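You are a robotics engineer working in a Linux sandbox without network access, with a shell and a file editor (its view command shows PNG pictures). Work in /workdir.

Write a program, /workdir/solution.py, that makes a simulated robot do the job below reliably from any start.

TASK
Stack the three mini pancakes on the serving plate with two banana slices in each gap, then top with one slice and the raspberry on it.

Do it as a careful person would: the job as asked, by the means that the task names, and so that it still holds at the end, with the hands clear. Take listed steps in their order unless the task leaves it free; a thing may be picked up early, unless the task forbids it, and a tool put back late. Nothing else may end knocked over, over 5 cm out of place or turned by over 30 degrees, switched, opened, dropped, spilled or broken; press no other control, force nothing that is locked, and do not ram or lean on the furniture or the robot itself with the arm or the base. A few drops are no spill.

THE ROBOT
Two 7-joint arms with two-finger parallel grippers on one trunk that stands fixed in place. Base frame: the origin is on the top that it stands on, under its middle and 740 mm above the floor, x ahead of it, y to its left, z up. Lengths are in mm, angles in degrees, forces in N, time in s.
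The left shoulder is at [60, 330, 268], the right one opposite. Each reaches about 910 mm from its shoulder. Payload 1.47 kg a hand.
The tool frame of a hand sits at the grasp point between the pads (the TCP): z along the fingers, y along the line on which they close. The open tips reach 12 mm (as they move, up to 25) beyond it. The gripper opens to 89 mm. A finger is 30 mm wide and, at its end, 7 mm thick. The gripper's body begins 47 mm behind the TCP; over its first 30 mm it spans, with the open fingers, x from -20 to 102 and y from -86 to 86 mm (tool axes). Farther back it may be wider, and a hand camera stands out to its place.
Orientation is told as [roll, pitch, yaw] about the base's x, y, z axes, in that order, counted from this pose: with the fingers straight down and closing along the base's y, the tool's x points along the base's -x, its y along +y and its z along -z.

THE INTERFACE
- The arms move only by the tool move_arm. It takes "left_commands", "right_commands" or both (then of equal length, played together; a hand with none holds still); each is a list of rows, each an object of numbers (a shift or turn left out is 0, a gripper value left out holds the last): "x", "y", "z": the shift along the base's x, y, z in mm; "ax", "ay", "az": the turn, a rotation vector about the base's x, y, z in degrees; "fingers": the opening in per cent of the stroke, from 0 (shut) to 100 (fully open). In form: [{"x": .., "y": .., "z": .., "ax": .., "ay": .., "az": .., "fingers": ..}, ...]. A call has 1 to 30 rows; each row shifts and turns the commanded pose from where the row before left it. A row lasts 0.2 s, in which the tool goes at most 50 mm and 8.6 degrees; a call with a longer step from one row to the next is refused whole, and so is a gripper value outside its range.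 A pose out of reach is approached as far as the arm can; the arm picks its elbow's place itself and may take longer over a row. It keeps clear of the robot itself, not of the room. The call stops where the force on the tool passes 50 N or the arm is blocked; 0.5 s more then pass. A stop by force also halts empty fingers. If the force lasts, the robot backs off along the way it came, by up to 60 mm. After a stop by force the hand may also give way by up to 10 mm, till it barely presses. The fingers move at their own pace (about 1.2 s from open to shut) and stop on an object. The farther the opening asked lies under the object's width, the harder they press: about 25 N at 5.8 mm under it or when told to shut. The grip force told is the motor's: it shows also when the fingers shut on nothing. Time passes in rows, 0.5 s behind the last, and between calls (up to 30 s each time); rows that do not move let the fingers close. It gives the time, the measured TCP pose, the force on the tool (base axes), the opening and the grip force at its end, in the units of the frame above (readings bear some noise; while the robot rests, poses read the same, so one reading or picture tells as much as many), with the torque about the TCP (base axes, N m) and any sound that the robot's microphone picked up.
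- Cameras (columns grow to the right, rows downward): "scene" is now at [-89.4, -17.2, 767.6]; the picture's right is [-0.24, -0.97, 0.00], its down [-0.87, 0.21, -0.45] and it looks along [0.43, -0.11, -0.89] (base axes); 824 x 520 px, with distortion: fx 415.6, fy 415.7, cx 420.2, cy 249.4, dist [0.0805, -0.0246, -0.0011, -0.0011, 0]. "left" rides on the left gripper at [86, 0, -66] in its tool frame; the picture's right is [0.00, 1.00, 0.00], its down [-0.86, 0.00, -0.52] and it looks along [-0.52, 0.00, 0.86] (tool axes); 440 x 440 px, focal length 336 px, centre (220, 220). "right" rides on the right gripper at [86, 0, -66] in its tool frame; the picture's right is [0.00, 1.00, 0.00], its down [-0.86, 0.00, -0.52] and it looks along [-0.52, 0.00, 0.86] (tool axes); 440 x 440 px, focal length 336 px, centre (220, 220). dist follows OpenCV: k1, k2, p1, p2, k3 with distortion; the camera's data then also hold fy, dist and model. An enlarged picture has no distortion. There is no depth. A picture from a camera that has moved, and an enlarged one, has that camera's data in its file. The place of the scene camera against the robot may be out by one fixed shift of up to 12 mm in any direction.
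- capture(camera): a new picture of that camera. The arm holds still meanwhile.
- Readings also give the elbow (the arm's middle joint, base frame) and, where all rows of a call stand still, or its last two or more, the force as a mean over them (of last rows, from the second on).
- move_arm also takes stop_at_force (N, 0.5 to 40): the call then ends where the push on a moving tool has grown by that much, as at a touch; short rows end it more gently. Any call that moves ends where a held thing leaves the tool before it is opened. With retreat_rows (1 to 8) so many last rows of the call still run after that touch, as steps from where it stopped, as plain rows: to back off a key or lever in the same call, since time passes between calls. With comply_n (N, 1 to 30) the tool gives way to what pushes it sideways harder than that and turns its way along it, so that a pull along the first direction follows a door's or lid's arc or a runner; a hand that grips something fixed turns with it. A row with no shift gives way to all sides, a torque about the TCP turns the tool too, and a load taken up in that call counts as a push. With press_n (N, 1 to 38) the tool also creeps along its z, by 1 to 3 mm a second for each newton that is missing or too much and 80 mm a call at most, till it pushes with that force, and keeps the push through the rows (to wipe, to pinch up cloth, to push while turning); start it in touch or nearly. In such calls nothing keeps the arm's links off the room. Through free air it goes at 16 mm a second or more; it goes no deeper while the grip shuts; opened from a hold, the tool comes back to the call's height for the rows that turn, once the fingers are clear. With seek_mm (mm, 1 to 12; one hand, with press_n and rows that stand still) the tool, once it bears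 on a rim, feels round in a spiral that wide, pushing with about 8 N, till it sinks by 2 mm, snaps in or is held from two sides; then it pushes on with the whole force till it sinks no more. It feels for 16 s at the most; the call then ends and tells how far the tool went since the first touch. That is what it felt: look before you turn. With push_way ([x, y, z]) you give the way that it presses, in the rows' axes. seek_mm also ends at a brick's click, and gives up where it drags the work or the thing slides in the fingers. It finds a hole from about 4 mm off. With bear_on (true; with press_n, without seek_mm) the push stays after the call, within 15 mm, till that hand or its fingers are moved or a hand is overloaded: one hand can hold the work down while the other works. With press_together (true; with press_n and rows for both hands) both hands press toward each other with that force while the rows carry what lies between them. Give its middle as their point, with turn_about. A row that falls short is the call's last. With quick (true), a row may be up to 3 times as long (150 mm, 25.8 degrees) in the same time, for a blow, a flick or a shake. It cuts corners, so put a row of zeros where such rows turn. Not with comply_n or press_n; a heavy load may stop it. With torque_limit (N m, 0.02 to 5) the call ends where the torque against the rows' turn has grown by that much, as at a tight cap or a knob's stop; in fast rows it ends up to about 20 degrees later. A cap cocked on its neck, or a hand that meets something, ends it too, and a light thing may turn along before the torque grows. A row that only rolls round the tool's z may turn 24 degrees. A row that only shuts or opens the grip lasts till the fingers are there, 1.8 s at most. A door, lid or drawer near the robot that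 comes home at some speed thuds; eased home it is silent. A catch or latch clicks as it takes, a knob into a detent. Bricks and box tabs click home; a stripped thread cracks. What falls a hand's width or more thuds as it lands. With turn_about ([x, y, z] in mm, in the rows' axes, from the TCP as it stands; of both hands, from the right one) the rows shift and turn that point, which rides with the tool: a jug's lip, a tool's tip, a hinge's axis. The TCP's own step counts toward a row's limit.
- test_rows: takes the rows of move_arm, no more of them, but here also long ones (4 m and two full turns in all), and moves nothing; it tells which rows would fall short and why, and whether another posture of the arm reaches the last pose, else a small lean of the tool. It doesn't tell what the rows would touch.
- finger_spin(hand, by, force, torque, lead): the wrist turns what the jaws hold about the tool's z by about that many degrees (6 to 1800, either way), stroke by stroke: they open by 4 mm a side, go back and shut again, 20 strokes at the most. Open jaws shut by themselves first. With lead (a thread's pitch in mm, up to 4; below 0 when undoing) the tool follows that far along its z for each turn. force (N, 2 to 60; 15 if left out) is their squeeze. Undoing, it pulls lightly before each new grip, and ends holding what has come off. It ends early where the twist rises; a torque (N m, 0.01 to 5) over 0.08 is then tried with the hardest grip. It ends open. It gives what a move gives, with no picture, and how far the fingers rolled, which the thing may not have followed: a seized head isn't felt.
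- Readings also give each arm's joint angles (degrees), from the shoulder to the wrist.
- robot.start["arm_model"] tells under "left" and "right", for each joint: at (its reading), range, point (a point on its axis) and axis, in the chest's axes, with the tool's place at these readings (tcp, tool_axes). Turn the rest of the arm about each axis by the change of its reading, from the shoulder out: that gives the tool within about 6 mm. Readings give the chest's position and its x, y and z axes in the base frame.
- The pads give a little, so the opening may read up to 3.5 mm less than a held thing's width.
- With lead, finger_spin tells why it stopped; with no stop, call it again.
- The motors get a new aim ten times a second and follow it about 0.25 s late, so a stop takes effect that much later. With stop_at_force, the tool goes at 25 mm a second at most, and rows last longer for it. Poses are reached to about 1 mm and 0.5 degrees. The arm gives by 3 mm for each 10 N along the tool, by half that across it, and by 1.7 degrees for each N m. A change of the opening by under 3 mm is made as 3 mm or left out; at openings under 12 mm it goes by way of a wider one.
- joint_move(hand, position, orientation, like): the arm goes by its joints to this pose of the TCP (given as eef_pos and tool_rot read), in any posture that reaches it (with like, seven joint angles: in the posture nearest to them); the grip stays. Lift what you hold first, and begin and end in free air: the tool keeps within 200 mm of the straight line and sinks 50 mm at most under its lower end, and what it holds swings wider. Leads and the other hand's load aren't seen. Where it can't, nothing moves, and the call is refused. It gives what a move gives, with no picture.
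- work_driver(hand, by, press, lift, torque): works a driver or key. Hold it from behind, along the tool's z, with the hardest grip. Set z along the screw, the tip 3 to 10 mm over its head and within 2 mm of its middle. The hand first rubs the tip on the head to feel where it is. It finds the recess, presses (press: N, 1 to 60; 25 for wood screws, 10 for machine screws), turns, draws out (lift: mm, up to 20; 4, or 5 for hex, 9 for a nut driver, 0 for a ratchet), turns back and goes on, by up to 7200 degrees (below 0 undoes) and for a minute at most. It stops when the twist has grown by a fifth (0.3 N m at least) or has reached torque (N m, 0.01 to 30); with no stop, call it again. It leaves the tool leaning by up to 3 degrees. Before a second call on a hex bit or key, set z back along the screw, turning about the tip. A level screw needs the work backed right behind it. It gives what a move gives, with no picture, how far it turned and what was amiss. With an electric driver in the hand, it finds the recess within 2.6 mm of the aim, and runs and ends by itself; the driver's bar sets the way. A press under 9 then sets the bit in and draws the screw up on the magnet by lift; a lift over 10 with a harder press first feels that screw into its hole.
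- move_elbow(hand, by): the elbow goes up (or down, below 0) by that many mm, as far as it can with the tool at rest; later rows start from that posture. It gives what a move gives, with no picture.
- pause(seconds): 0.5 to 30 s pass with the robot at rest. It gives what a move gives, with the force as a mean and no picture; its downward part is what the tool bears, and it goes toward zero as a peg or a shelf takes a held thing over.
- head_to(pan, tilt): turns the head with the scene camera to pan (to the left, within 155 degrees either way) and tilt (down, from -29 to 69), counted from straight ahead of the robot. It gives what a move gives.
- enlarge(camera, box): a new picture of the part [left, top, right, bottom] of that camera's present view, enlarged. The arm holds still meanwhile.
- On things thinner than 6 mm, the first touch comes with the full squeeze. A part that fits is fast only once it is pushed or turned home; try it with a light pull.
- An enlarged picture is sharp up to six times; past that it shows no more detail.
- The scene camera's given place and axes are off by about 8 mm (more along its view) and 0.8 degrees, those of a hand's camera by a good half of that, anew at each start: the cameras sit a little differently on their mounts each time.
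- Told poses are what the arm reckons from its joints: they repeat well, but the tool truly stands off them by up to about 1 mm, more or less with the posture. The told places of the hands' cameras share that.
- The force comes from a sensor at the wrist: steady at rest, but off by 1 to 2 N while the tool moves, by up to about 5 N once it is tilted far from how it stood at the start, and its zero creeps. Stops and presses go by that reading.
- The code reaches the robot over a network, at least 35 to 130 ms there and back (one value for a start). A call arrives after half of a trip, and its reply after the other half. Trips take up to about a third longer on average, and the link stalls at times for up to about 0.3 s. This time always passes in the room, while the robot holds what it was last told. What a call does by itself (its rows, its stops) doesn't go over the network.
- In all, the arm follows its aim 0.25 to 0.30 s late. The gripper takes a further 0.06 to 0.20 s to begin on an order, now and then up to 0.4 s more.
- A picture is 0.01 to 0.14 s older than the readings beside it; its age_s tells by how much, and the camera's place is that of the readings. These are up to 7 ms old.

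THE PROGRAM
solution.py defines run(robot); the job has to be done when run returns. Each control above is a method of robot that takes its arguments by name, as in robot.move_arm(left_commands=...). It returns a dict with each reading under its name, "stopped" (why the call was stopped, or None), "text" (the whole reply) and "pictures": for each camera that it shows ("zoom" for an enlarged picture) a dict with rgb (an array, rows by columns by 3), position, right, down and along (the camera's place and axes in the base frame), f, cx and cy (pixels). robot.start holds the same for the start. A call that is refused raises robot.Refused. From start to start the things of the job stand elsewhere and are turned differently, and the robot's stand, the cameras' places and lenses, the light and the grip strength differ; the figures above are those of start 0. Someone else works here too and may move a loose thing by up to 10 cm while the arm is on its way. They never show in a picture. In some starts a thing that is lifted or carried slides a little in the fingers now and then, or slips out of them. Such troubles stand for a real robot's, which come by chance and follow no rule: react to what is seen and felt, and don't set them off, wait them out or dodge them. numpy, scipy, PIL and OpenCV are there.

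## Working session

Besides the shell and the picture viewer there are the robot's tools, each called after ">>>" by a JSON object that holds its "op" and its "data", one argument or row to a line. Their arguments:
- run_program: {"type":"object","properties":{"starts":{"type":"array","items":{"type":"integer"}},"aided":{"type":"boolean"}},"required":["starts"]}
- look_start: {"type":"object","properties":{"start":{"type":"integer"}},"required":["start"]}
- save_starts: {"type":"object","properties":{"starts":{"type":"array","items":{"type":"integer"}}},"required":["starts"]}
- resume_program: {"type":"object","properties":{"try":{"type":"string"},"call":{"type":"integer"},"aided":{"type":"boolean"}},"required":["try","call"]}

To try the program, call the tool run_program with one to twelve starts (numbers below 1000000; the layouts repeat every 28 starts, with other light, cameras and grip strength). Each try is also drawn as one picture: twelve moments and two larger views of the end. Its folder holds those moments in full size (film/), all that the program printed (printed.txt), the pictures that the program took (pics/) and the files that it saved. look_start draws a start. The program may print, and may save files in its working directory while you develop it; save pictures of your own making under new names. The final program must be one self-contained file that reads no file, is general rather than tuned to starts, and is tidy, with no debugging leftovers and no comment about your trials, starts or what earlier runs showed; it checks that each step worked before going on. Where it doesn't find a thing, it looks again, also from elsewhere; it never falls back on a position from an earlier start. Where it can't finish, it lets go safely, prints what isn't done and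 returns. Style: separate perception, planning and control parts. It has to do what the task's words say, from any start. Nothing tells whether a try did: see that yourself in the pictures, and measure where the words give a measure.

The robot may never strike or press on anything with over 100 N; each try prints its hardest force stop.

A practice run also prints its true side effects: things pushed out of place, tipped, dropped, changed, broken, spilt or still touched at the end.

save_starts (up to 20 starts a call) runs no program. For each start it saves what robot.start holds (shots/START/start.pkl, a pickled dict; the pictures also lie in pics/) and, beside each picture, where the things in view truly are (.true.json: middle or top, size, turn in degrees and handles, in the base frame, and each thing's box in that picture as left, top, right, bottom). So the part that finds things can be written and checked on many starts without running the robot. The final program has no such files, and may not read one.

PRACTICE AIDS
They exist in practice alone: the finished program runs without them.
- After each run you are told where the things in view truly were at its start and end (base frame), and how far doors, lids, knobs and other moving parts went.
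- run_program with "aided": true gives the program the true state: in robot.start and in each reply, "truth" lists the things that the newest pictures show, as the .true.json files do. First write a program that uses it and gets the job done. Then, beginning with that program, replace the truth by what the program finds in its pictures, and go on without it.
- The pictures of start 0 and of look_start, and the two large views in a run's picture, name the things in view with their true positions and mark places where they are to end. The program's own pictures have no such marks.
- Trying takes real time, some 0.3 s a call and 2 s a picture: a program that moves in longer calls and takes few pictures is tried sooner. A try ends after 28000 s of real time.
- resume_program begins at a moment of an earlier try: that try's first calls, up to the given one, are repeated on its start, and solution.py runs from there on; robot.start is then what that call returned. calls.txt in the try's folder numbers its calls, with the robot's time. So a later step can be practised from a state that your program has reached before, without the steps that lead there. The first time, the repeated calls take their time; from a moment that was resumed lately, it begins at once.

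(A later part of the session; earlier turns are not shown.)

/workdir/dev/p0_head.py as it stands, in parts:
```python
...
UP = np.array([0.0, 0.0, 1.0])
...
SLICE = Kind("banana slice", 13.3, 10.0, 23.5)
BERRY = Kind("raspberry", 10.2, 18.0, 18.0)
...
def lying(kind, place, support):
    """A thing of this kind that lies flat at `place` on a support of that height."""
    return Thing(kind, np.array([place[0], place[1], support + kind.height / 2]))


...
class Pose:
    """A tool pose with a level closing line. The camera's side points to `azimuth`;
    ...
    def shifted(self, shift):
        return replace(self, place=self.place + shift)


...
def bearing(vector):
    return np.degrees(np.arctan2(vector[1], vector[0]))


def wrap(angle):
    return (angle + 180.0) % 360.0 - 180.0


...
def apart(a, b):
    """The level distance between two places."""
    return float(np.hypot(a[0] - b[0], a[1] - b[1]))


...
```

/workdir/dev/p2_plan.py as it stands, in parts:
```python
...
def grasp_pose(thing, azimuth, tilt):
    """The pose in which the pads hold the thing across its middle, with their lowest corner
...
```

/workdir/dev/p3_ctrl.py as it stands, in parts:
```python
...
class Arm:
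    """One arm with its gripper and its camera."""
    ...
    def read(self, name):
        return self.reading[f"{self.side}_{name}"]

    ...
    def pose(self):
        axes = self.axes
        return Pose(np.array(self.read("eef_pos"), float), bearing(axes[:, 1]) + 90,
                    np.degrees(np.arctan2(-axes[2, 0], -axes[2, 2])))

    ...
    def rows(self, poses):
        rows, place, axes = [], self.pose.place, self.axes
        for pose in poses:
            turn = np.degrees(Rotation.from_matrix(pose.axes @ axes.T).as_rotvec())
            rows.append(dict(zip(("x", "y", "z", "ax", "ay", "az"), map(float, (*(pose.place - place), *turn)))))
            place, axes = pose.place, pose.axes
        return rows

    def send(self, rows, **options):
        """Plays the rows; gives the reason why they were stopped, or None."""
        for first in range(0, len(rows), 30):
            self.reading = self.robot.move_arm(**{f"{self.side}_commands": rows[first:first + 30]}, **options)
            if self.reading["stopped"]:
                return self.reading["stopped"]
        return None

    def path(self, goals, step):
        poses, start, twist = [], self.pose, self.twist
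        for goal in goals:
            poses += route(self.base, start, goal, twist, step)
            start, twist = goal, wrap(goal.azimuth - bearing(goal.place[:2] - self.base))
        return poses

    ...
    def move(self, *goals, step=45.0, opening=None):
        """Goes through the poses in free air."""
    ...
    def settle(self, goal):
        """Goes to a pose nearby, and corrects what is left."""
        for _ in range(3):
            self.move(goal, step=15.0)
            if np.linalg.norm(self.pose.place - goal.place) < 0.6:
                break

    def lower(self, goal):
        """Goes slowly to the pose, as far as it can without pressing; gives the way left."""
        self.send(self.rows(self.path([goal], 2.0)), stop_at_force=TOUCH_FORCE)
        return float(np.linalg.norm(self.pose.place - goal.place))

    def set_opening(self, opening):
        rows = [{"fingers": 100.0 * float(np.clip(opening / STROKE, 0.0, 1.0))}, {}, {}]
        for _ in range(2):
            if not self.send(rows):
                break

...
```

```bash
cd /workdir; ls runs; for d in $(ls -d runs/* | tail -2); do ls $d; cut -c1-200 $d/log.txt; done
```

```text
003_start1
004_start1
005_start0
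005_start1
006_start0
006_start1
calls.txt
film
film.png
log.pkl
log.txt
pics
printed.txt
solution.py
9
0 pancake [185.  -48.   19.5] 0 -> [ 247.  -198.    24.5] 48 0.13
   right 0.0 pick 66 0 place 35 0
   lowered 0.8 [0.2 0.4 0.7] [-0.2, -0.1, -0.1] None [26.8, -8.2, 42.2, 161.6, 12.9, 24.8, -9.1]
   grip True 52.9 2.1 [-0.1, -0.1, -0.3]
    lift [ 0.2  0.5 -0.1] tilt 0 exp 0 ff 2.0 52.9
    over [0.5 0.2 0.1] tilt 1 exp 0 ff 2.5 52.9
   set 1.0 [ 0.1 -0.   1. ] [-0.2, -0.1, -0.2] None [75.4, -35.4, -55.6, 173.7, -49.1, 39.2, 31.7]
   err [1. 0. 0.] 0.0
1 banana slice [ 324. -374.   19.] 0 -> [ 259.8 -189.6   35. ] 32 0.08
   right 0.0 pick -9 0 place 35 0
   lowered 0.3 [ 0.1  0.2 -0.1] [-0.1, -0.4, -0.3] None [55.6, -45.5, -79.1, 164.3, -65.4, 50.1, 45.1]
   grip True 18.9 4.7 [-0.1, -0.2, 0.0]
    lift [0.2 0.2 0.5] tilt 0 exp 0 ff 2.5 18.1
    over [ 0.6  0.3 -0.2] tilt 0 exp 0 ff 1.7 18.1
   set 0.8 [ 0.3 -0.7 -0.3] [0.0, -0.4, 0.0] None [82.7, -40.6, -61.4, 170.0, -52.0, 45.8, 35.0]
   err [ 1.2 -0.4  0. ] 0.0
2 banana slice [ 195. -396.   19.] 0 -> [ 236.3 -205.2   35. ] 36 0.12
   right 2.9 pick -11 20 place 35 20
   lowered 0.8 [ 0.3 -0.7 -0.4] [0.0, -0.3, -0.1] None [39.1, -66.8, -76.6, 169.6, -60.2, 85.3, 36.8]
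   grip True 23.2 2.1 [-0.1, -0.4, 0.4]
    lift [0.6 0.3 0.2] tilt 0 exp 0 ff 1.8 23.2
    over [ 0.   0.7 -0.4] tilt 0 exp 0 ff 2.6 23.2
   set 0.5 [0.5 0.1 0.1] [-0.1, -0.4, -0.4] None [103.9, -42.9, -74.7, 158.8, -42.5, 67.4, 35.2]
   err [1.7 0.2 0. ] 0.0
3 pancake [340.  224.   19.5] 0 -> [ 248.8 -197.8   45.5] 48 0.12
   left 0.0 pick -36 0 place -70 0
   lowered 0.3 [-0.1  0.3 -0.1] [-0.5, 0.2, 0.2] None [21.9, -7.8, -1.5, 163.7, 0.6, 24.0, -15.9]
   grip True 49.7 3.6 [-0.4, 0.1, 0.4]
    lift [ 0.6 -0.3 -0.5] tilt 0 exp 0 ff 3.8 49.7
    over [ 0.2 -0.5  0.6] tilt 1 exp 0 ff 3.3 49.7
   set 0.2 [-0.1  0.2 -0.2] [0.0, 0.0, 0.0] None [51.9, 30.8, 20.5, 105.5, -14.3, 46.6, 9.6]
   err [ 0.2 -0.2  0. ] 0.0
4 banana slice [ 185. -489.   19.] 0 -> [ 260.8 -189.6   56. ] 24 0.08
   right 0.3 pick -52 0 place 35 0
   lowered 0.7 [ 0.6 -0.4  0.2] [-0.2, -0.1, 0.3] None [3.9, -92.6, -83.6, 174.6, -83.8, 93.5, 50.1]
   grip False 17.3 1.2 [-0.1, -0.1, 0.2]
    lift [ 0.6 -0.4 -0.3] tilt 0 exp 0 ff 0.5 17.3
    over [ 0.3 -0.4 -0.1] tilt 1 exp 0 ff 0.8 17.3
   set 0.2 [ 0.1 -0.1  0.2] [-0.2, 0.1, 0.0] None [95.3, -66.8, -70.0, 166.3, -64.9, 72.0, 46.8]
   err [0.2 0.6 0. ] 0.0
5 banana slice [ 219. -536.   19.] 0 -> [ 237.8 -206.4   56. ] 12 0.06
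   right 2.4 pick -52 0 place 35 0
   lowered 1.4 [ 0.4  0.  -1.3] [-0.5, -0.1, 0.0] None [19.0, -96.1, -85.7, 163.2, -87.6, 97.1, 54.6]
   grip True 18.1 3.3 [-0.3, -0.1, 0.1]
    lift [ 0.3 -0.5  0.1] tilt 0 exp 0 ff 2.2 18.1
    over [ 0.4 -0.3  3. ] tilt 0 exp 0 ff 2.5 18.1
   set 1.9 [-0.  -0.3  1.9] [-0.2, -0.1, 0.0] stopped in row 7 (right hand): the force on the tool changed by as much as was asked; the commanded pose now lies on the row's line, as far along as the t
   err [0.2 0.4 0. ] 0.0
6 pancake [231. 299.  17.] 26 -> [303.5 237.   19.5] 34 0.25
   unreachable left Pose(place=array([231.        , 306.65117833,  34.85113828]), azimuth=np.float64(270.0), tilt=-30) Pose(place=array([304.38615754, 236.66154969,  39.49855262]), azimuth=np.float64(
   unreachable left Pose(place=array([231.        , 306.65117833,  34.85113828]), azimuth=np.float64(270.0), tilt=-30) Pose(place=array([304.26836507, 236.44372765,  39.49855262]), azimuth=np.float64(
   left 2.1 pick 90 30 place -21 4
   lowered 0.8 [ 0.3  0.1 -0.8] [-0.1, 1.5, 1.1] None [25.5, -75.0, -96.7, 177.2, -65.6, 65.8, 102.2]
   grip True 46.7 4.4 [-0.3, 1.8, 1.2]
    lift [ 6.2  0.8 -2. ] tilt 21 exp 26 ff 5.4 46.7
    over [ 6.1  0.6 -2.3] tilt 5 exp 0 ff 4.9 46.7
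   set 0.5 [ 0.5 -0.  -0.1] [-0.2, -0.8, 0.5] None [93.8, -72.7, -84.3, 160.5, -75.7, 77.9, 52.1]
  MOVED after pancake [303.5 237.   19.5] [311.  234.   19.5] 0.0
   err [ 7.5 -3.   0. ] 0.0
7 pancake [311.  234.   19.5] 0 -> [ 249.2 -197.8   66.5] 48 0.1
   left 0.0 pick -21 0 place -70 0
   lowered 0.6 [ 0.2  0.2 -0.5] [0.0, 0.3, -0.1] None [92.0, -72.3, -85.1, 161.9, -79.3, 74.6, 52.0]
   grip True 47.2 4.4 [-0.6, -0.9, 2.0]
    lift [0.5 0.2 0.6] tilt 0 exp 0 ff 4.4 47.2
    over [ 0.1 -0.2  0.2] tilt 0 exp 0 ff 4.2 47.2
   set 0.6 [-0.2 -0.1  0.5] [0.0, -0.1, 0.2] None [92.8, 29.4, -25.4, 105.0, 16.2, 49.1, -10.8]
   err [ 0.8 -0.2  0. ] 0.0
8 banana slice [ 361. -539.   19.] 0 -> [ 250. -198.   77.] 24 0.07
   right 0.0 pick -50 0 place 35 0
   lowered 0.6 [0.2 0.5 0.2] [-0.1, 0.0, -0.2] None [56.2, -90.6, -86.4, 143.0, -87.6, 92.6, 69.3]
   grip True 19.2 7.5 [-0.3, 0.0, -0.3]
    lift [-0.1 -0.5 -0.2] tilt 0 exp 0 ff 6.2 18.9
    over [ 0.   0.1 -0.3] tilt 0 exp 0 ff 7.3 18.9
   set 0.7 [-0.6 -0.2 -0.2] [-0.3, -0.2, -0.1] None [96.1, -80.7, -65.9, 167.3, -64.9, 86.1, 49.6]
   err [-1.  0.  0.] 0.0
9 raspberry [ 269. -468.   23.] 0 -> [ 249. -198.   91.] 24 0.05
   right 0.0 pick -33 0 place 35 0
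   lowered 0.7 [0.2 0.  0.7] [-0.4, 0.0, -0.5] None [35.3, -95.9, -85.2, 165.2, -86.7, 96.6, 53.8]
   grip True 18.4 4.0 [-0.4, 0.1, -0.2]
    lift [-0.7 -0.1 -0.1] tilt 0 exp 0 ff 4.1 18.4
    over [-0.2  0.5 -0.4] tilt 1 exp 0 ff 3.5 18.4
   set 0.8 [ 0.3 -0.4 -0.6] [-0.4, 0.1, -0.6] None [95.1, -79.3, -63.1, 166.6, -61.4, 85.4, 47.8]
   err [0. 0. 0.] 0.0
calls.txt
film
film.png
log.pkl
log.txt
pics
printed.txt
solution.py
9
0 pancake [234.  175.   19.5] 0 -> [ 359.  -129.    24.5] 48 0.12
   left 0.0 pick -42 0 place -57 0
   lowered 0.2 [-0.1 -0.1 -0.1] [-0.4, -0.1, 0.1] None [33.1, -22.3, 12.3, 176.2, 10.5, 26.1, -6.9]
   grip True 52.8 2.5 [-0.5, 0.1, 1.8]
    lift [0.4 0.3 0.6] tilt 1 exp 0 ff 2.9 52.8
    over [-0.1  0.3  0.4] tilt 0 exp 0 ff 2.3 52.8
   set 0.9 [0.6 0.5 0.5] [-0.3, 0.0, -0.2] None [40.9, 30.3, 17.3, 109.7, -13.8, 41.7, 9.6]
   err [0. 0. 0.] 0.0
1 banana slice [ 374. -415.   19.] 0 -> [ 371.  -120.9   35. ] 24 0.08
   right 0.0 pick -15 0 place 34 0
   lowered 0.7 [-0.5 -0.5  0.1] [0.2, 0.0, 0.1] None [2.0, -3.9, -17.8, 158.4, -2.5, 25.6, 1.7]
   grip True 24.0 2.4 [0.3, 0.1, 0.5]
  SETBACK the right arm didn't arrive (stopped in row 3 (right hand): the held thing left the tool; the commanded pose is now the measured one) [ 374.3 -414.9   80.1] 0.0 ight_elbow: [47.0, -345.1, 56
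right joints allow a turn about the tool's z of: [180.0, -220.0]
chest position: [0.2, 0.2, 268.0]
chest axes: [[1.0, 0.0, 0.0], [0.0, 1.0, 0.0], [0.0, 0.0, 1.0]]
stopped in row 3 (right hand): the held thing left the tool; the commanded pose is now the measured one
2 banana slice [ 374. -416.   19.] 0 -> [ 371.  -120.9   35. ] 24 0.08
   right 0.0 pick -15 0 place 34 0
   lowered 0.8 [ 0.5  0.6 -0. ] [0.3, -0.2, 0.2] None [1.3, -3.9, -17.1, 158.4, -2.7, 25.4, 2.0]
   grip True 22.1 4.5 [0.1, -0.1, 0.4]
    lift [ 0.8 -1.  -0.2] tilt 0 exp 0 ff 4.6 22.1
    over [ 0.3 -0.9  0.4] tilt 0 exp 0 ff 4.2 22.1
   set 0.8 [0.2 0.5 0.5] [0.2, -0.1, 0.1] None [27.6, 1.1, 6.4, 148.3, 0.0, 30.6, 0.1]
   err [-0.   0.9  0. ] 0.0
3 banana slice [ 306. -439.   19.] 0 -> [ 347.8 -137.4   35. ] 24 0.07
   right 2.7 pick -24 0 place 34 0
   lowered 0.6 [0.2 0.2 0.6] [0.0, 0.0, 0.2] None [-6.6, -15.2, -20.6, 169.2, -12.6, 25.6, 8.4]
   grip True 22.1 3.3 [0.2, -0.2, 0.4]
    lift [ 0.1 -0.6  0.2] tilt 0 exp 0 ff 4.5 22.1
  SETBACK the right arm didn't arrive (stopped in row 4 (right hand): the held thing left the tool; the commanded pose is now the measured one) [ 318.6 -346.2   90.6] 0.1 ght_elbow: [-39.0, -349.9, 54
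right joints allow a turn about the tool's z of: [220.0, -220.0]
chest position: [0.2, 0.2, 268.0]
chest axes: [[1.0, 0.0, 0.0], [0.0, 1.0, 0.0], [0.0, 0.0, 1.0]]
stopped in row 4 (right hand): the held thing left the tool; the commanded pose is now the measured one
  MOVED lost banana slice [ 318.2 -346.4   20. ] [ 307. -420.   19.] 0.0
4 banana slice [ 307. -420.   19.] 0 -> [ 347.8 -137.4   35. ] 24 0.07
   right 2.7 pick -20 0 place 34 0
   lowered 0.4 [-0.1 -0.2 -0.3] [0.1, -0.1, 0.2] None [-4.7, -16.4, -19.0, 170.6, -12.5, 25.2, 8.4]
   grip True 22.4 3.5 [0.1, -0.2, 0.3]
    lift [ 0.4 -0.  -0.6] tilt 0 exp 0 ff 4.0 22.4
    over [-0.1  0.2  0.8] tilt 0 exp 0 ff 3.5 22.4
   set 0.4 [ 0.2 -0.3  0.2] [0.2, -0.2, 0.5] stopped in row 7 (right hand): the force on the tool changed by as much as was asked; the commanded pose now lies on the row's line, as far along as the to
   err [0.2 0.4 0. ] 0.0
5 pancake [372.  206.   19.5] 0 -> [ 359.2 -128.8   45.5] 48 0.12
   left 0.0 pick -22 0 place -57 0
   lowered 0.4 [-0.2 -0.3 -0. ] [-0.1, -0.3, -0.1] None [15.9, -1.4, 5.9, 156.3, 0.6, 25.3, -0.4]
   grip True 52.8 1.9 [-0.3, -0.1, 1.5]
    lift [-0.5  0.   0.6] tilt 1 exp 1 ff 2.2 52.5
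    over [ 0.1  0.6 -0.3] tilt 0 exp 0 ff 2.1 52.8
   set 1.1 [ 0.1 -0.6 -0.9] [-0.3, 0.0, 0.4] None [38.8, 28.7, 19.9, 108.7, -13.5, 45.2, 9.2]
   err [-0.2 -0.2  0. ] 0.0
6 banana slice [ 434. -454.   19.] 0 -> [ 371.  -120.9   56. ] 24 0.07
   right 0.1 pick -48 0 place 34 0
   lowered 1.2 [-0.9 -0.7 -0.4] [0.5, -0.3, 0.2] None [-4.7, 7.1, -13.4, 145.0, 4.2, 28.1, 27.0]
   grip True 24.0 1.9 [0.5, -0.2, 0.6]
    lift [ 0.7 -0.1 -0.5] tilt 1 exp 0 ff 2.3 24.0
    over [ 0.2  0.  -0.3] tilt 0 exp 0 ff 1.7 24.0
   set 0.6 [ 0.4  0.2 -0.4] [0.2, -0.3, 0.1] None [26.0, -2.5, 8.0, 148.1, 0.4, 34.1, -0.2]
   err [ 1.  -0.1  0. ] 0.0
7 banana slice [ 291. -519.   19.] 0 -> [ 347.3 -136.2   56. ] 24 0.06
   right 2.5 pick -39 0 place 34 0
   lowered 0.6 [0.6 0.1 0.1] [0.3, -0.2, 0.2] None [-13.4, -9.4, -28.4, 163.4, -9.6, 25.4, 6.3]
   grip True 24.3 2.2 [0.4, -0.4, 0.5]
    lift [-0.3 -0.5  0.6] tilt 1 exp 0 ff 2.0 24.3
    over [-0.6 -0.8  0.2] tilt 0 exp 0 ff 1.8 24.3
   set 0.9 [0.6 0.5 0.6] [0.3, -0.2, 0.1] None [32.2, -7.4, 1.8, 153.1, 1.0, 34.2, -0.7]
   err [-0.3  1.2  0. ] 0.0
8 pancake [243.  281.   19.5] 0 -> [ 359.2 -128.5   66.5] 48 0.12
   left 1.0 pick -15 0 place -57 0
   lowered 1.5 [1.  0.9 0.7] [-0.2, -0.4, 0.0] None [49.8, -51.0, -60.4, 180.5, -60.7, 50.5, 35.1]
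   grip True 57.6 2.0 [-0.2, -0.3, 0.0]
    lift [ 0.  -1.3 -0.1] tilt 1 exp 0 ff 0.7 55.7
    over [ 0.  -0.8  0.6] tilt 0 exp 0 ff 0.7 55.7
   set 1.0 [-0.5 -0.7 -0.2] [-0.1, -0.2, -0.5] None [101.9, 36.6, -51.7, 107.2, 35.3, 53.4, -23.1]
   err [ 0.8 -0.5  0. ] 0.0
9 banana slice [ 406. -539.   19.] 0 -> [ 360. -129.   77.] 24 0.06
   right 0.0 pick -31 0 place 34 0
   lowered 1.4 [0.8 0.5 1.1] [0.4, -0.3, 0.3] None [-1.2, 9.5, -28.9, 142.7, 9.6, 29.1, -6.8]
   grip True 24.3 2.1 [0.5, -0.3, 0.8]
    lift [ 0.2 -0.6 -0.2] tilt 0 exp 0 ff 2.4 24.3
    over [ 0.6 -0.8  0.3] tilt 0 exp 0 ff 2.1 24.3
   set 0.9 [-0.2  0.1 -0.9] [0.4, -0.4, 0.4] None [35.2, -8.0, -1.2, 149.3, -0.3, 38.6, 0.8]
   err [-1.  1.  0.] 0.0
10 raspberry [ 402. -338.   23.] 0 -> [ 359. -128.   91.] 32 0.07
   right 0.0 pick -1 0 place 34 0
   lowered 1.3 [-0.5  0.  -1.2] [0.3, -0.3, 0.4] None [17.2, -0.8, -18.7, 155.1, -0.6, 25.9, 0.3]
   grip True 19.2 1.9 [0.4, -0.4, 0.5]
    lift [ 0.9 -0.4  0.3] tilt 0 exp 0 ff 1.5 19.2
    over [ 1.  -0.1 -0.5] tilt 0 exp 0 ff 1.5 19.2
   set 0.9 [-0.5  0.3 -0.7] [0.3, -0.4, 0.3] None [36.5, -9.6, -2.3, 149.3, -0.9, 40.1, 1.0]
   err [0. 1. 0.] 0.0
```

```bash
cd /workdir; cat > dev/exp_grip.py <<'EOF'
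class Mount: pass
_F=open('log.txt','w')
def print(*a):
    _F.write(' '.join(map(str,a))+'\n'); _F.flush()
def run(robot):
    arm=Arm(robot,'right'); L=Arm(robot,'left')
    L.move(L.pose.shifted([-120,0,40]),L.rest)
    arm.move(Pose(np.array([330.,-480,320]),0,-15))
    tr=robot.capture(camera='right')['truth']
    S=[t for t in tr if t['name']=='banana slice' and t['tilt']==0 and apart(t['centre'],arm.base)>190]
    for t,seq in zip(S,[(27,23.5),(25,21.8),(22.5,),(24,)]):
        th=lying(SLICE,t['centre'],14)
        p=grasp_pose(th,bearing(th.centre[:2]-arm.base),0)
        arm.move(p.shifted(UP*100),p.shifted(UP*20),opening=40); 
        tt=min(robot.capture(camera='right')['truth'],key=lambda u:apart(u['centre'],t['centre'])+1000*(u['name']!=t['name'])); th=lying(SLICE,tt['centre'],14); p=grasp_pose(th,p.azimuth,0)
        arm.settle(p.shifted(UP*15)); arm.lower(p)
        print('slice',tt['centre'],tt['yaw'],round(p.azimuth))
        for w in seq:
            arm.send([{'fingers':w/0.89}])
            out=[(arm.reading['time_s'],arm.read('opening'),arm.read('finger_force'))]
            for k in range(5):
                arm.reading=robot.pause(seconds=0.5); out.append((arm.reading['time_s'],arm.read('opening'),arm.read('finger_force')))
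            print('  ',w,out)
        robot.enlarge(camera='right',box=[140,220,300,380])
        arm.move(p.shifted(UP*40),step=15); print('   lifted',arm.read('opening'),arm.read('finger_force'))
        arm.move(p.shifted(UP*1),step=10)
        arm.set_opening(40)
        robot.enlarge(camera='right',box=[140,220,300,380])
        arm.move(p.shifted(UP*100))
    for w in (30,26,23,20,17,25,40,23.5,40,22.5):
        arm.send([{'fingers':w/0.89}]); o=[(arm.read('opening'),arm.read('finger_force'))]
        arm.reading=robot.pause(seconds=0.5); o.append((arm.read('opening'),arm.read('finger_force')))
        print('empty',w,o)
EOF
cat dev/p0_head.py dev/p2_plan.py dev/p3_ctrl.py dev/exp_grip.py > solution.py
python3 - <<'EOF'
import pickle,cv2,numpy as np
L=pickle.load(open('runs/006_start0/log.pkl','rb'))
ims=[]
for e in L:
    if e['tag'] in('lift','after') and e['item'][0]=='banana slice':
        im=e['pic']['rgb'][:,:,::-1]
        im=im[230:400,135:305] if e['tag']=='lift' else im[60:330,85:355]
        ims.append(cv2.resize(im,(300,300),interpolation=cv2.INTER_CUBIC))
cv2.imwrite('view/a.png',np.vstack([np.hstack(ims[0::2]),np.hstack(ims[1::2])]))
EOF
```

```text
(no output)
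```

View /workdir/view/a.png

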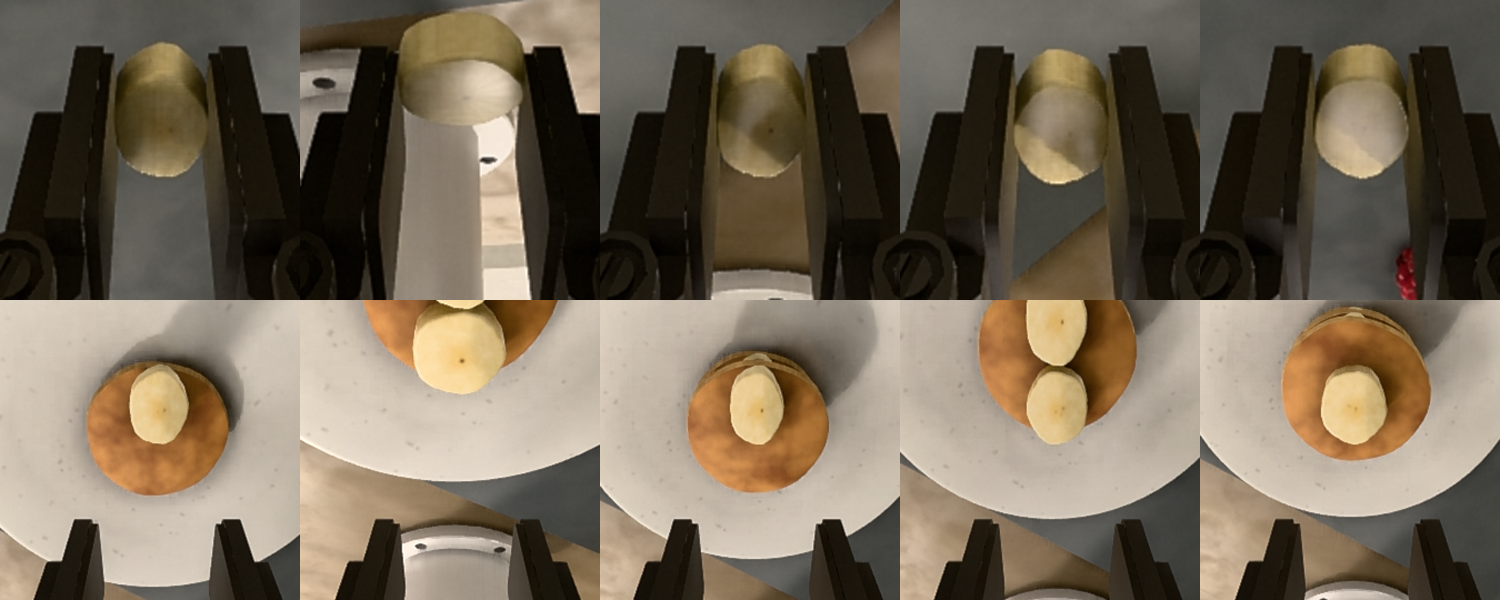

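>>> {"op": "run_program", "data": {
  "starts": [0],
  "aided": true
}}

```text
start 0: the program crashed; ended at 36 s after 24 calls; force stops 0; side effects: banana slice is still touched; picture: runs/007_start0/film.png
truly, at the start (base frame, mm): mini pancake middle [231.0, 299.0, 17.0], turned -166.0 degrees; mini pancake middle [185.0, -48.0, 20.0], turned -20.0 degrees; mini pancake middle [340.0, 224.0, 20.0], turned -108.0 degrees; banana slice middle [185.0, -489.0, 19.0], turned 24.0 degrees; banana slice middle [324.0, -374.0, 19.0], turned 0.0 degrees; banana slice middle [361.0, -539.0, 19.0], turned 9.0 degrees; banana slice middle [195.0, -396.0, 19.0], turned -13.0 degrees; banana slice middle [219.0, -536.0, 19.0], turned -164.0 degrees; raspberry middle [269.0, -468.0, 23.0], turned 123.0 degrees; serving plate middle [247.0, -198.0, 21.0], turned -90.0 degrees; recipe card middle [525.0, -78.0, 133.0], turned -91.0 degrees; plating board middle [271.0, -138.0, 7.0], turned -90.0 degrees
truly, at the end (base frame, mm): mini pancake middle [231.0, 299.0, 17.0], turned -166.0 degrees; mini pancake middle [185.0, -48.0, 20.0], turned -20.0 degrees; mini pancake middle [340.0, 224.0, 20.0], turned -108.0 degrees; banana slice middle [186.0, -490.0, 29.0], turned 22.0 degrees; banana slice middle [324.0, -374.0, 19.0], turned 0.0 degrees; banana slice middle [361.0, -539.0, 19.0], turned 9.0 degrees; banana slice middle [195.0, -396.0, 19.0], turned -13.0 degrees; banana slice middle [219.0, -536.0, 19.0], turned -164.0 degrees; raspberry middle [269.0, -468.0, 23.0], turned 123.0 degrees; serving plate middle [247.0, -198.0, 21.0], turned -90.0 degrees; plating board middle [271.0, -138.0, 7.0], turned -90.0 degrees
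Traceback (most recent call last):
  File "solution.py", line 551, in run
    arm.move(p.shifted(UP*40),step=15); print('   lifted',arm.read('opening'),arm.read('finger_force'))
    ~~~~~~~~^^^^^^^^^^^^^^^^^^^^^^^^^^
  File "solution.py", line 490, in move
    raise Setback(f"the {self.side} arm didn't arrive ({stopped or f'{miss:.0f} mm short'})")
<run_path>.Setback: the right arm didn't arrive (stopped in row 1 (right hand): the held thing left the tool; the commanded pose is now the measured one)
```

```bash
cd /workdir; for d in $(ls -d runs/* | tail -1); do cut -c1-250 $d/log.txt; done
```

```text
slice [185.0, -489.0, 19.0] 24.0 -52
   27 [(22.9, 26.5, 0.0), (24.0, 26.5, 0.2), (25.1, 26.5, 0.1), (26.2, 26.5, 0.2), (27.3, 26.5, 0.1), (28.4, 26.5, 0.0)]
   23.5 [(29.8, 30.8, 0.0), (30.9, 23.2, 0.7), (32.0, 23.5, 0.9), (33.1, 23.2, 1.0), (34.2, 23.2, 0.6), (35.3, 23.5, 1.0)]
```

```bash
cd /workdir; cat > dev/exp_grip.py <<'EOF'
class Mount: pass
_F=open('log.txt','w')
def print(*a):
    _F.write(' '.join(map(str,a))+'\n'); _F.flush()
def run(robot):
    arm=Arm(robot,'right'); L=Arm(robot,'left')
    L.move(L.pose.shifted([-120,0,40]),L.rest)
    arm.move(Pose(np.array([330.,-400,320]),0,-15))
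    tr=robot.capture(camera='right')['truth']
    S=[t for t in tr if t['name']=='banana slice' and t['tilt']==0 and apart(t['centre'],arm.base)>190]
    S+=[t for t in tr if t['name']=='raspberry' and t['tilt']==0]
    for i,t in enumerate(S):
        K=SLICE if t['name'][0]=='b' else BERRY
        th=lying(K,t['centre'],14)
        p=grasp_pose(th,bearing(th.centre[:2]-arm.base),0)
        arm.move(p.shifted(UP*100),p.shifted(UP*20),opening=40); 
        tt=min(robot.capture(camera='right')['truth'],key=lambda u:apart(u['centre'],t['centre'])+1000*(u['name']!=t['name'])); th=lying(K,tt['centre'],14); p=grasp_pose(th,p.azimuth,0)
        arm.settle(p.shifted(UP*15)); arm.lower(p)
        print(t['name'],tt['centre'],'rel',round(wrap(tt['yaw']-p.azimuth-90)),(arm.pose.place-p.place).round(1))
        seq=[(25,24,23,22),(24,23,22,21),(23,22,21,20),(23,22.5,22),(23,22)][i] if K is SLICE else (19,18,17,16)
        for w in seq:
            arm.send([{'fingers':w/0.89}])
            out=[(arm.read('opening'),arm.read('finger_force'))]
            for k in range(3):
                arm.reading=robot.pause(seconds=0.5); out.append((arm.read('opening'),arm.read('finger_force')))
            print('  ',w,out)
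            if w!=seq[-1]: arm.set_opening(32)
        s=arm.send([{'z':5}]*6); print('   lifted',arm.read('opening'),arm.read('finger_force'),s)
        arm.reading=robot.pause(seconds=8); print('   later',arm.read('opening'),arm.read('finger_force'))
        arm.send(arm.rows(arm.path([p.shifted(UP*0.6)],6)))
        arm.set_opening(40)
        robot.enlarge(camera='right',box=[140,220,300,380])
        arm.move(p.shifted(UP*100))
EOF
cat dev/p0_head.py dev/p2_plan.py dev/p3_ctrl.py dev/exp_grip.py > solution.py
```

```text
(no output)
```

>>> {"op": "run_program", "data": {
  "starts": [0,8,13],
  "aided": true
}}

```text
start 0: the program ran to its end; ended at 232 s after 150 calls; force stops 0; side effects: banana slice broken; picture: runs/008_start0/film.png
truly, at the start (base frame, mm): mini pancake middle [231.0, 299.0, 17.0], turned -166.0 degrees; mini pancake middle [185.0, -48.0, 20.0], turned -20.0 degrees; mini pancake middle [340.0, 224.0, 20.0], turned -108.0 degrees; banana slice middle [185.0, -489.0, 19.0], turned 24.0 degrees; banana slice middle [324.0, -374.0, 19.0], turned 0.0 degrees; banana slice middle [361.0, -539.0, 19.0], turned 9.0 degrees; banana slice middle [195.0, -396.0, 19.0], turned -13.0 degrees; banana slice middle [219.0, -536.0, 19.0], turned -164.0 degrees; raspberry middle [269.0, -468.0, 23.0], turned 123.0 degrees; serving plate middle [247.0, -198.0, 21.0], turned -90.0 degrees; recipe card middle [525.0, -78.0, 133.0], turned -91.0 degrees; plating board middle [271.0, -138.0, 7.0], turned -90.0 degrees
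truly, at the end (base frame, mm): mini pancake middle [231.0, 300.0, 16.0], turned -166.0 degrees; mini pancake middle [185.0, -48.0, 20.0], turned -20.0 degrees; mini pancake middle [340.0, 224.0, 20.0], turned -108.0 degrees; banana slice middle [236.0, -472.0, 18.0], turned 24.0 degrees; banana slice middle [324.0, -374.0, 19.0], turned -2.0 degrees; banana slice middle [361.0, -539.0, 19.0], turned 8.0 degrees; banana slice middle [195.0, -396.0, 19.0], turned -13.0 degrees; banana slice middle [218.0, -536.0, 19.0], turned -161.0 degrees; raspberry middle [280.0, -469.0, 23.0], turned 122.0 degrees; serving plate middle [247.0, -198.0, 21.0], turned -90.0 degrees; plating board middle [271.0, -138.0, 7.0], turned -90.0 degrees

start 8: the program ran to its end; ended at 223 s after 149 calls; force stops 0; side effects: none; picture: runs/008_start8/film.png
truly, at the start (base frame, mm): mini pancake middle [207.0, 79.0, 20.0], turned -81.0 degrees; mini pancake middle [362.0, 200.0, 20.0], turned -72.0 degrees; mini pancake middle [213.0, 241.0, 20.0], turned -57.0 degrees; banana slice middle [183.0, -502.0, 19.0], turned 170.0 degrees; banana slice middle [364.0, -421.0, 19.0], turned -129.0 degrees; banana slice middle [301.0, -449.0, 19.0], turned -44.0 degrees; banana slice middle [198.0, -457.0, 19.0], turned 154.0 degrees; banana slice middle [322.0, -367.0, 19.0], turned -68.0 degrees; raspberry middle [301.0, -504.0, 23.0], turned -122.0 degrees; serving plate middle [246.0, -110.0, 21.0], turned 44.0 degrees; recipe card middle [526.0, -86.0, 133.0], turned -90.0 degrees; plating board middle [279.0, -85.0, 7.0], turned -92.0 degrees
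truly, at the end (base frame, mm): mini pancake middle [207.0, 79.0, 20.0], turned -81.0 degrees; mini pancake middle [362.0, 200.0, 20.0], turned -72.0 degrees; mini pancake middle [213.0, 241.0, 20.0], turned -57.0 degrees; banana slice middle [183.0, -502.0, 19.0], turned 169.0 degrees; banana slice middle [364.0, -421.0, 19.0], turned -125.0 degrees; banana slice middle [301.0, -448.0, 19.0], turned -43.0 degrees; banana slice middle [198.0, -457.0, 19.0], turned 154.0 degrees; banana slice middle [321.0, -367.0, 19.0], turned -69.0 degrees; raspberry middle [299.0, -504.0, 23.0], turned -122.0 degrees; serving plate middle [246.0, -110.0, 21.0], turned 44.0 degrees; plating board middle [279.0, -85.0, 7.0], turned -92.0 degrees

start 13: the program ran to its end; ended at 236 s after 150 calls; force stops 0; side effects: none; picture: runs/008_start13/film.png
truly, at the start (base frame, mm): mini pancake middle [219.0, -41.0, 20.0], turned -77.0 degrees; mini pancake middle [200.0, 89.0, 20.0], turned -88.0 degrees; mini pancake middle [234.0, 288.0, 20.0], turned -166.0 degrees; banana slice middle [259.0, -533.0, 19.0], turned -17.0 degrees; banana slice middle [341.0, -341.0, 19.0], turned 92.0 degrees; banana slice middle [205.0, -513.0, 19.0], turned 123.0 degrees; banana slice middle [213.0, -308.0, 19.0], turned -151.0 degrees; banana slice middle [348.0, -475.0, 19.0], turned -11.0 degrees; raspberry middle [307.0, -384.0, 23.0], turned -82.0 degrees; serving plate middle [245.0, -178.0, 21.0], turned -88.0 degrees; recipe card middle [526.0, -44.0, 133.0], turned -91.0 degrees; plating board middle [268.0, -117.0, 7.0], turned -88.0 degrees
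truly, at the end (base frame, mm): mini pancake middle [219.0, -41.0, 20.0], turned -77.0 degrees; mini pancake middle [200.0, 89.0, 20.0], turned -88.0 degrees; mini pancake middle [234.0, 288.0, 20.0], turned -166.0 degrees; banana slice middle [259.0, -533.0, 19.0], turned -16.0 degrees; banana slice middle [342.0, -341.0, 19.0], turned 92.0 degrees; banana slice middle [204.0, -512.0, 19.0], turned 128.0 degrees; banana slice middle [213.0, -308.0, 19.0], turned -151.0 degrees; banana slice middle [348.0, -475.0, 19.0], turned -12.0 degrees; raspberry middle [308.0, -384.0, 23.0], turned -84.0 degrees; serving plate middle [245.0, -178.0, 21.0], turned -88.0 degrees; plating board middle [268.0, -117.0, 7.0], turned -88.0 degrees; recipe card middle [526.0, -44.0, 133.0], turned -91.0 degrees
```

```bash
cd /workdir; for d in $(ls -d runs/* | tail -3); do echo $d; cut -c1-120 $d/log.txt | tr -d "(),"; done
```

```text
runs/008_start0
banana slice [236.0 -471.0 19.0] rel -14 [ 0.5 -0.8 14.8]
   25 [24.3 0.0 24.3 0.0 24.3 0.1 24.3 0.0]
   24 [23.5 0.0 23.5 0.2 23.5 0.0 23.5 0.1]
   23 [22.4 0.1 22.4 0.0 22.4 0.0 22.4 0.1]
   22 [21.6 0.2 21.6 0.1 21.6 0.1 21.6 0.2]
   lifted 21.6 0.0 None
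   later 21.6 0.1
banana slice [324.0 -374.0 19.0] rel -81 [0.3 0.  0.3]
   24 [24.3 1.4 24.3 1.6 24.3 1.6 24.3 1.6]
   23 [21.6 13.3 23.5 0.7 23.5 0.7 23.5 0.2]
   22 [21.9 1.5 22.4 1.4 22.4 1.3 22.4 1.5]
   21 [20.5 11.7 21.6 1.2 21.6 0.4 21.6 0.3]
   lifted 21.6 0.4 stopped in row 1 right hand: the held thing left the tool; the commanded pose is now the measured o
   later 21.6 0.6
banana slice [361.0 -539.0 19.0] rel -46 [ 0.1 -0.4  0.5]
   23 [23.5 2.4 23.5 2.1 23.5 2.5 23.5 1.9]
   22 [23.2 3.1 23.2 3.0 23.2 3.3 23.2 3.3]
   21 [21.9 4.5 21.9 4.8 21.9 4.6 21.9 4.4]
   20 [21.6 5.6 21.9 5.7 21.9 5.5 21.9 6.1]
   lifted 21.9 5.8 None
   later 21.6 5.2
banana slice [219.0 -536.0 19.0] rel 158 [ 0.3  0.  -0.5]
   23 [22.7 3.0 22.7 2.8 22.7 3.3 22.7 2.5]
   22.5 [31.3 0.3 22.7 1.0 22.7 1.0 22.7 1.9]
   22 [22.4 1.6 22.4 1.6 22.4 1.9 22.4 1.2]
   lifted 22.4 1.6 None
   later 22.4 1.4
raspberry [280.0 -469.0 23.0] rel 67 [-0.2 -0.8  0.4]
   19 [19.2 3.2 19.2 3.5 19.2 3.0 19.2 3.4]
   18 [18.9 1.9 18.4 1.8 18.4 1.3 18.4 1.6]
   17 [18.1 4.4 18.1 3.7 18.1 4.2 18.1 4.2]
   16 [17.6 4.3 17.6 4.2 17.6 4.3 17.6 4.2]
   lifted 17.6 3.7 None
   later 17.6 4.5
runs/008_start13
banana slice [259.0 -533.0 19.0] rel -61 [-0.3  1.  -0.3]
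   25 [25.2 1.3 25.2 0.7 25.2 1.0 25.2 1.5]
   24 [24.9 1.0 24.9 1.8 24.9 1.5 24.9 0.4]
   23 [24.1 2.4 23.5 2.1 23.5 2.3 23.5 2.3]
   22 [23.2 3.1 23.2 3.2 23.2 2.7 23.2 2.7]
   lifted 23.2 2.9 None
   later 23.2 2.6
banana slice [341.0 -341.0 19.0] rel 4 [-0.4 -0.3  0.6]
   24 [24.9 1.8 24.9 1.9 24.9 2.0 24.9 1.5]
   23 [24.1 2.6 24.1 2.3 24.1 2.5 24.1 2.7]
   22 [23.5 3.0 23.5 3.3 23.5 3.4 23.5 3.2]
   21 [23.2 3.9 23.2 3.3 23.2 3.9 23.2 3.3]
   lifted 23.2 3.2 None
   later 23.2 3.7
banana slice [205.0 -513.0 19.0] rel 85 [ 0.4 -0.2  0.2]
   23 [23.5 2.1 23.5 2.2 23.5 1.6 23.5 2.1]
   22 [23.2 2.2 23.2 2.4 23.2 2.4 23.2 2.5]
   21 [22.9 3.4 22.9 2.6 22.9 3.4 22.9 2.6]
   20 [22.3 3.4 22.3 3.7 22.3 3.7 22.3 3.5]
   lifted 22.3 3.7 None
   later 22.3 4.2
banana slice [348.0 -475.0 19.0] rel -74 [ 0.   0.2 -0.8]
   23 [24.4 2.3 24.4 1.9 24.4 1.9 24.4 2.2]
   22.5 [23.5 2.9 23.5 3.0 23.5 2.6 23.5 2.7]
   22 [24.1 3.2 24.1 3.0 24.1 2.3 24.1 2.9]
   lifted 24.1 3.0 None
   later 24.1 2.1
raspberry [307.0 -384.0 23.0] rel -160 [-0.1  0.1  0. ]
   19 [19.1 1.4 19.1 0.7 19.1 1.3 19.1 1.4]
   18 [19.1 2.1 19.1 1.5 19.1 1.4 19.1 1.6]
   17 [18.3 3.2 18.3 3.2 18.3 2.7 18.3 3.0]
   16 [18.0 4.1 18.0 3.4 18.0 3.2 18.0 3.6]
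   lifted 18.0 3.2 None
   later 18.0 3.7
runs/008_start8
banana slice [183.0 -502.0 19.0] rel 134 [ 0.   0.3 -0.5]
   25 [25.7 1.0 25.7 1.2 25.7 0.5 25.7 1.1]
   24 [24.8 1.2 24.8 1.6 24.8 1.8 24.8 1.8]
   23 [23.9 3.2 23.6 2.5 23.6 1.8 23.6 2.7]
   22 [23.2 3.8 23.2 3.1 23.2 3.7 23.2 3.2]
   lifted 23.2 3.4 None
   later 23.2 3.4
banana slice [364.0 -421.0 19.0] rel 158 [-0.2 -0.7 -0.4]
   24 [24.5 1.4 24.5 1.4 24.5 1.1 24.5 1.0]
   23 [23.9 1.2 20.8 20.2 23.9 0.7 23.6 0.5]
   22 [22.3 1.8 22.3 1.5 22.3 0.9 22.3 1.9]
   21 [22.0 1.7 22.0 2.1 22.0 2.0 22.0 1.8]
   lifted 22.0 2.5 None
   later 22.0 2.0
banana slice [301.0 -449.0 19.0] rel -108 [ 0.3 -0.7 -0.5]
   23 [23.9 2.7 23.9 2.8 23.9 2.4 23.9 3.1]
   22 [23.2 3.3 23.2 3.5 23.2 3.9 23.2 3.4]
   21 [22.9 4.1 23.2 4.6 23.2 4.4 23.2 4.0]
   20 [22.3 6.1 22.3 6.3 22.3 6.4 22.3 6.4]
   lifted 22.3 6.0 None
   later 22.3 6.5
banana slice [322.0 -367.0 19.0] rel -150 [ 0.3 -0.6  0.1]
   23 [23.9 2.5 23.9 2.8 23.9 2.5 23.9 2.3]
   22.5 [23.9 2.5 23.9 2.6 23.9 2.6 23.9 2.7]
   22 [23.2 3.5 23.2 3.7 23.2 3.4 23.2 3.7]
   lifted 23.2 3.4 None
   later 23.2 3.7
raspberry [301.0 -504.0 23.0] rel -176 [-0.2 -0.9 -0.1]
   19 [19.5 1.8 19.5 2.2 19.5 1.9 19.5 1.9]
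   18 [19.2 3.9 19.2 3.5 19.2 3.9 19.2 3.5]
   17 [18.9 3.8 18.9 3.9 18.9 4.0 18.9 3.9]
   16 [18.0 4.3 18.0 4.7 18.0 3.8 18.0 4.4]
   lifted 18.0 4.1 None
   later 18.0 4.3
```

```bash
cd /workdir; cat > dev/exp_grip.py <<'EOF'
class Mount: pass
_F=open('log.txt','w')
def print(*a):
    _F.write(' '.join(map(str,a))+'\n'); _F.flush()
def run(robot):
    arm=Arm(robot,'right'); L=Arm(robot,'left')
    L.move(L.pose.shifted([-120,0,40]),L.rest)
    arm.move(Pose(np.array([330.,-400,320]),0,-15))
    tr=robot.capture(camera='right')['truth']
    S=[t for t in tr if t['name']=='banana slice' and t['tilt']==0 and apart(t['centre'],arm.base)>190]
    F=lambda w:{'fingers':w/0.89}
    W=23.2
    strat={'A40':(40,[F(W)]),
           'B28':(28.2,[F(W)]),
           'Cramp':(33,[dict(F(w),z=0.01*(-1)**k) for k,w in enumerate(np.linspace(33,W,11)[1:])]+[{},{}]),
           'D40shift':(40,[dict(F(W),z=0.01),{'z':-0.01},{'z':0.01},{'z':-0.01}])}
    names=list(strat); k0=int(abs(tr[0]['yaw']))
    for i,t in enumerate(S[:4]):
        K=SLICE
        th=lying(K,t['centre'],14)
        p=grasp_pose(th,bearing(th.centre[:2]-arm.base),0)
        arm.move(p.shifted(UP*100),p.shifted(UP*20),opening=40); 
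        tt=min(robot.capture(camera='right')['truth'],key=lambda u:apart(u['centre'],t['centre'])+1000*(u['name']!=t['name'])); th=lying(K,tt['centre'],14); p=grasp_pose(th,p.azimuth,0)
        arm.settle(p.shifted(UP*15))
        for _ in range(3):
            if arm.lower(p)<2: break
            print('early stop',arm.pose.place-p.place,arm.read('force'),arm.reading['stopped'])
        n=names[(i+k0)%4]; w0,rows=strat[n]; out=[]
        for rep in range(12):
            arm.send([F(w0)]); t0=arm.reading['time_s']; o0=arm.read('opening')
            s=arm.send(rows); a=(arm.read('opening'),arm.read('finger_force')); dt=arm.reading['time_s']-t0
            arm.reading=robot.pause(seconds=0.5)
            out.append(f"{a[0]}/{a[1]}>{arm.read('opening')}/{arm.read('finger_force')}[{dt:.1f}{'S' if s else ''}]")
        print(n,' '.join(out))
        arm.set_opening(40)
        arm.move(p.shifted(UP*100))
EOF
cat dev/p0_head.py dev/p2_plan.py dev/p3_ctrl.py dev/exp_grip.py > solution.py
```

```text
(no output)
```

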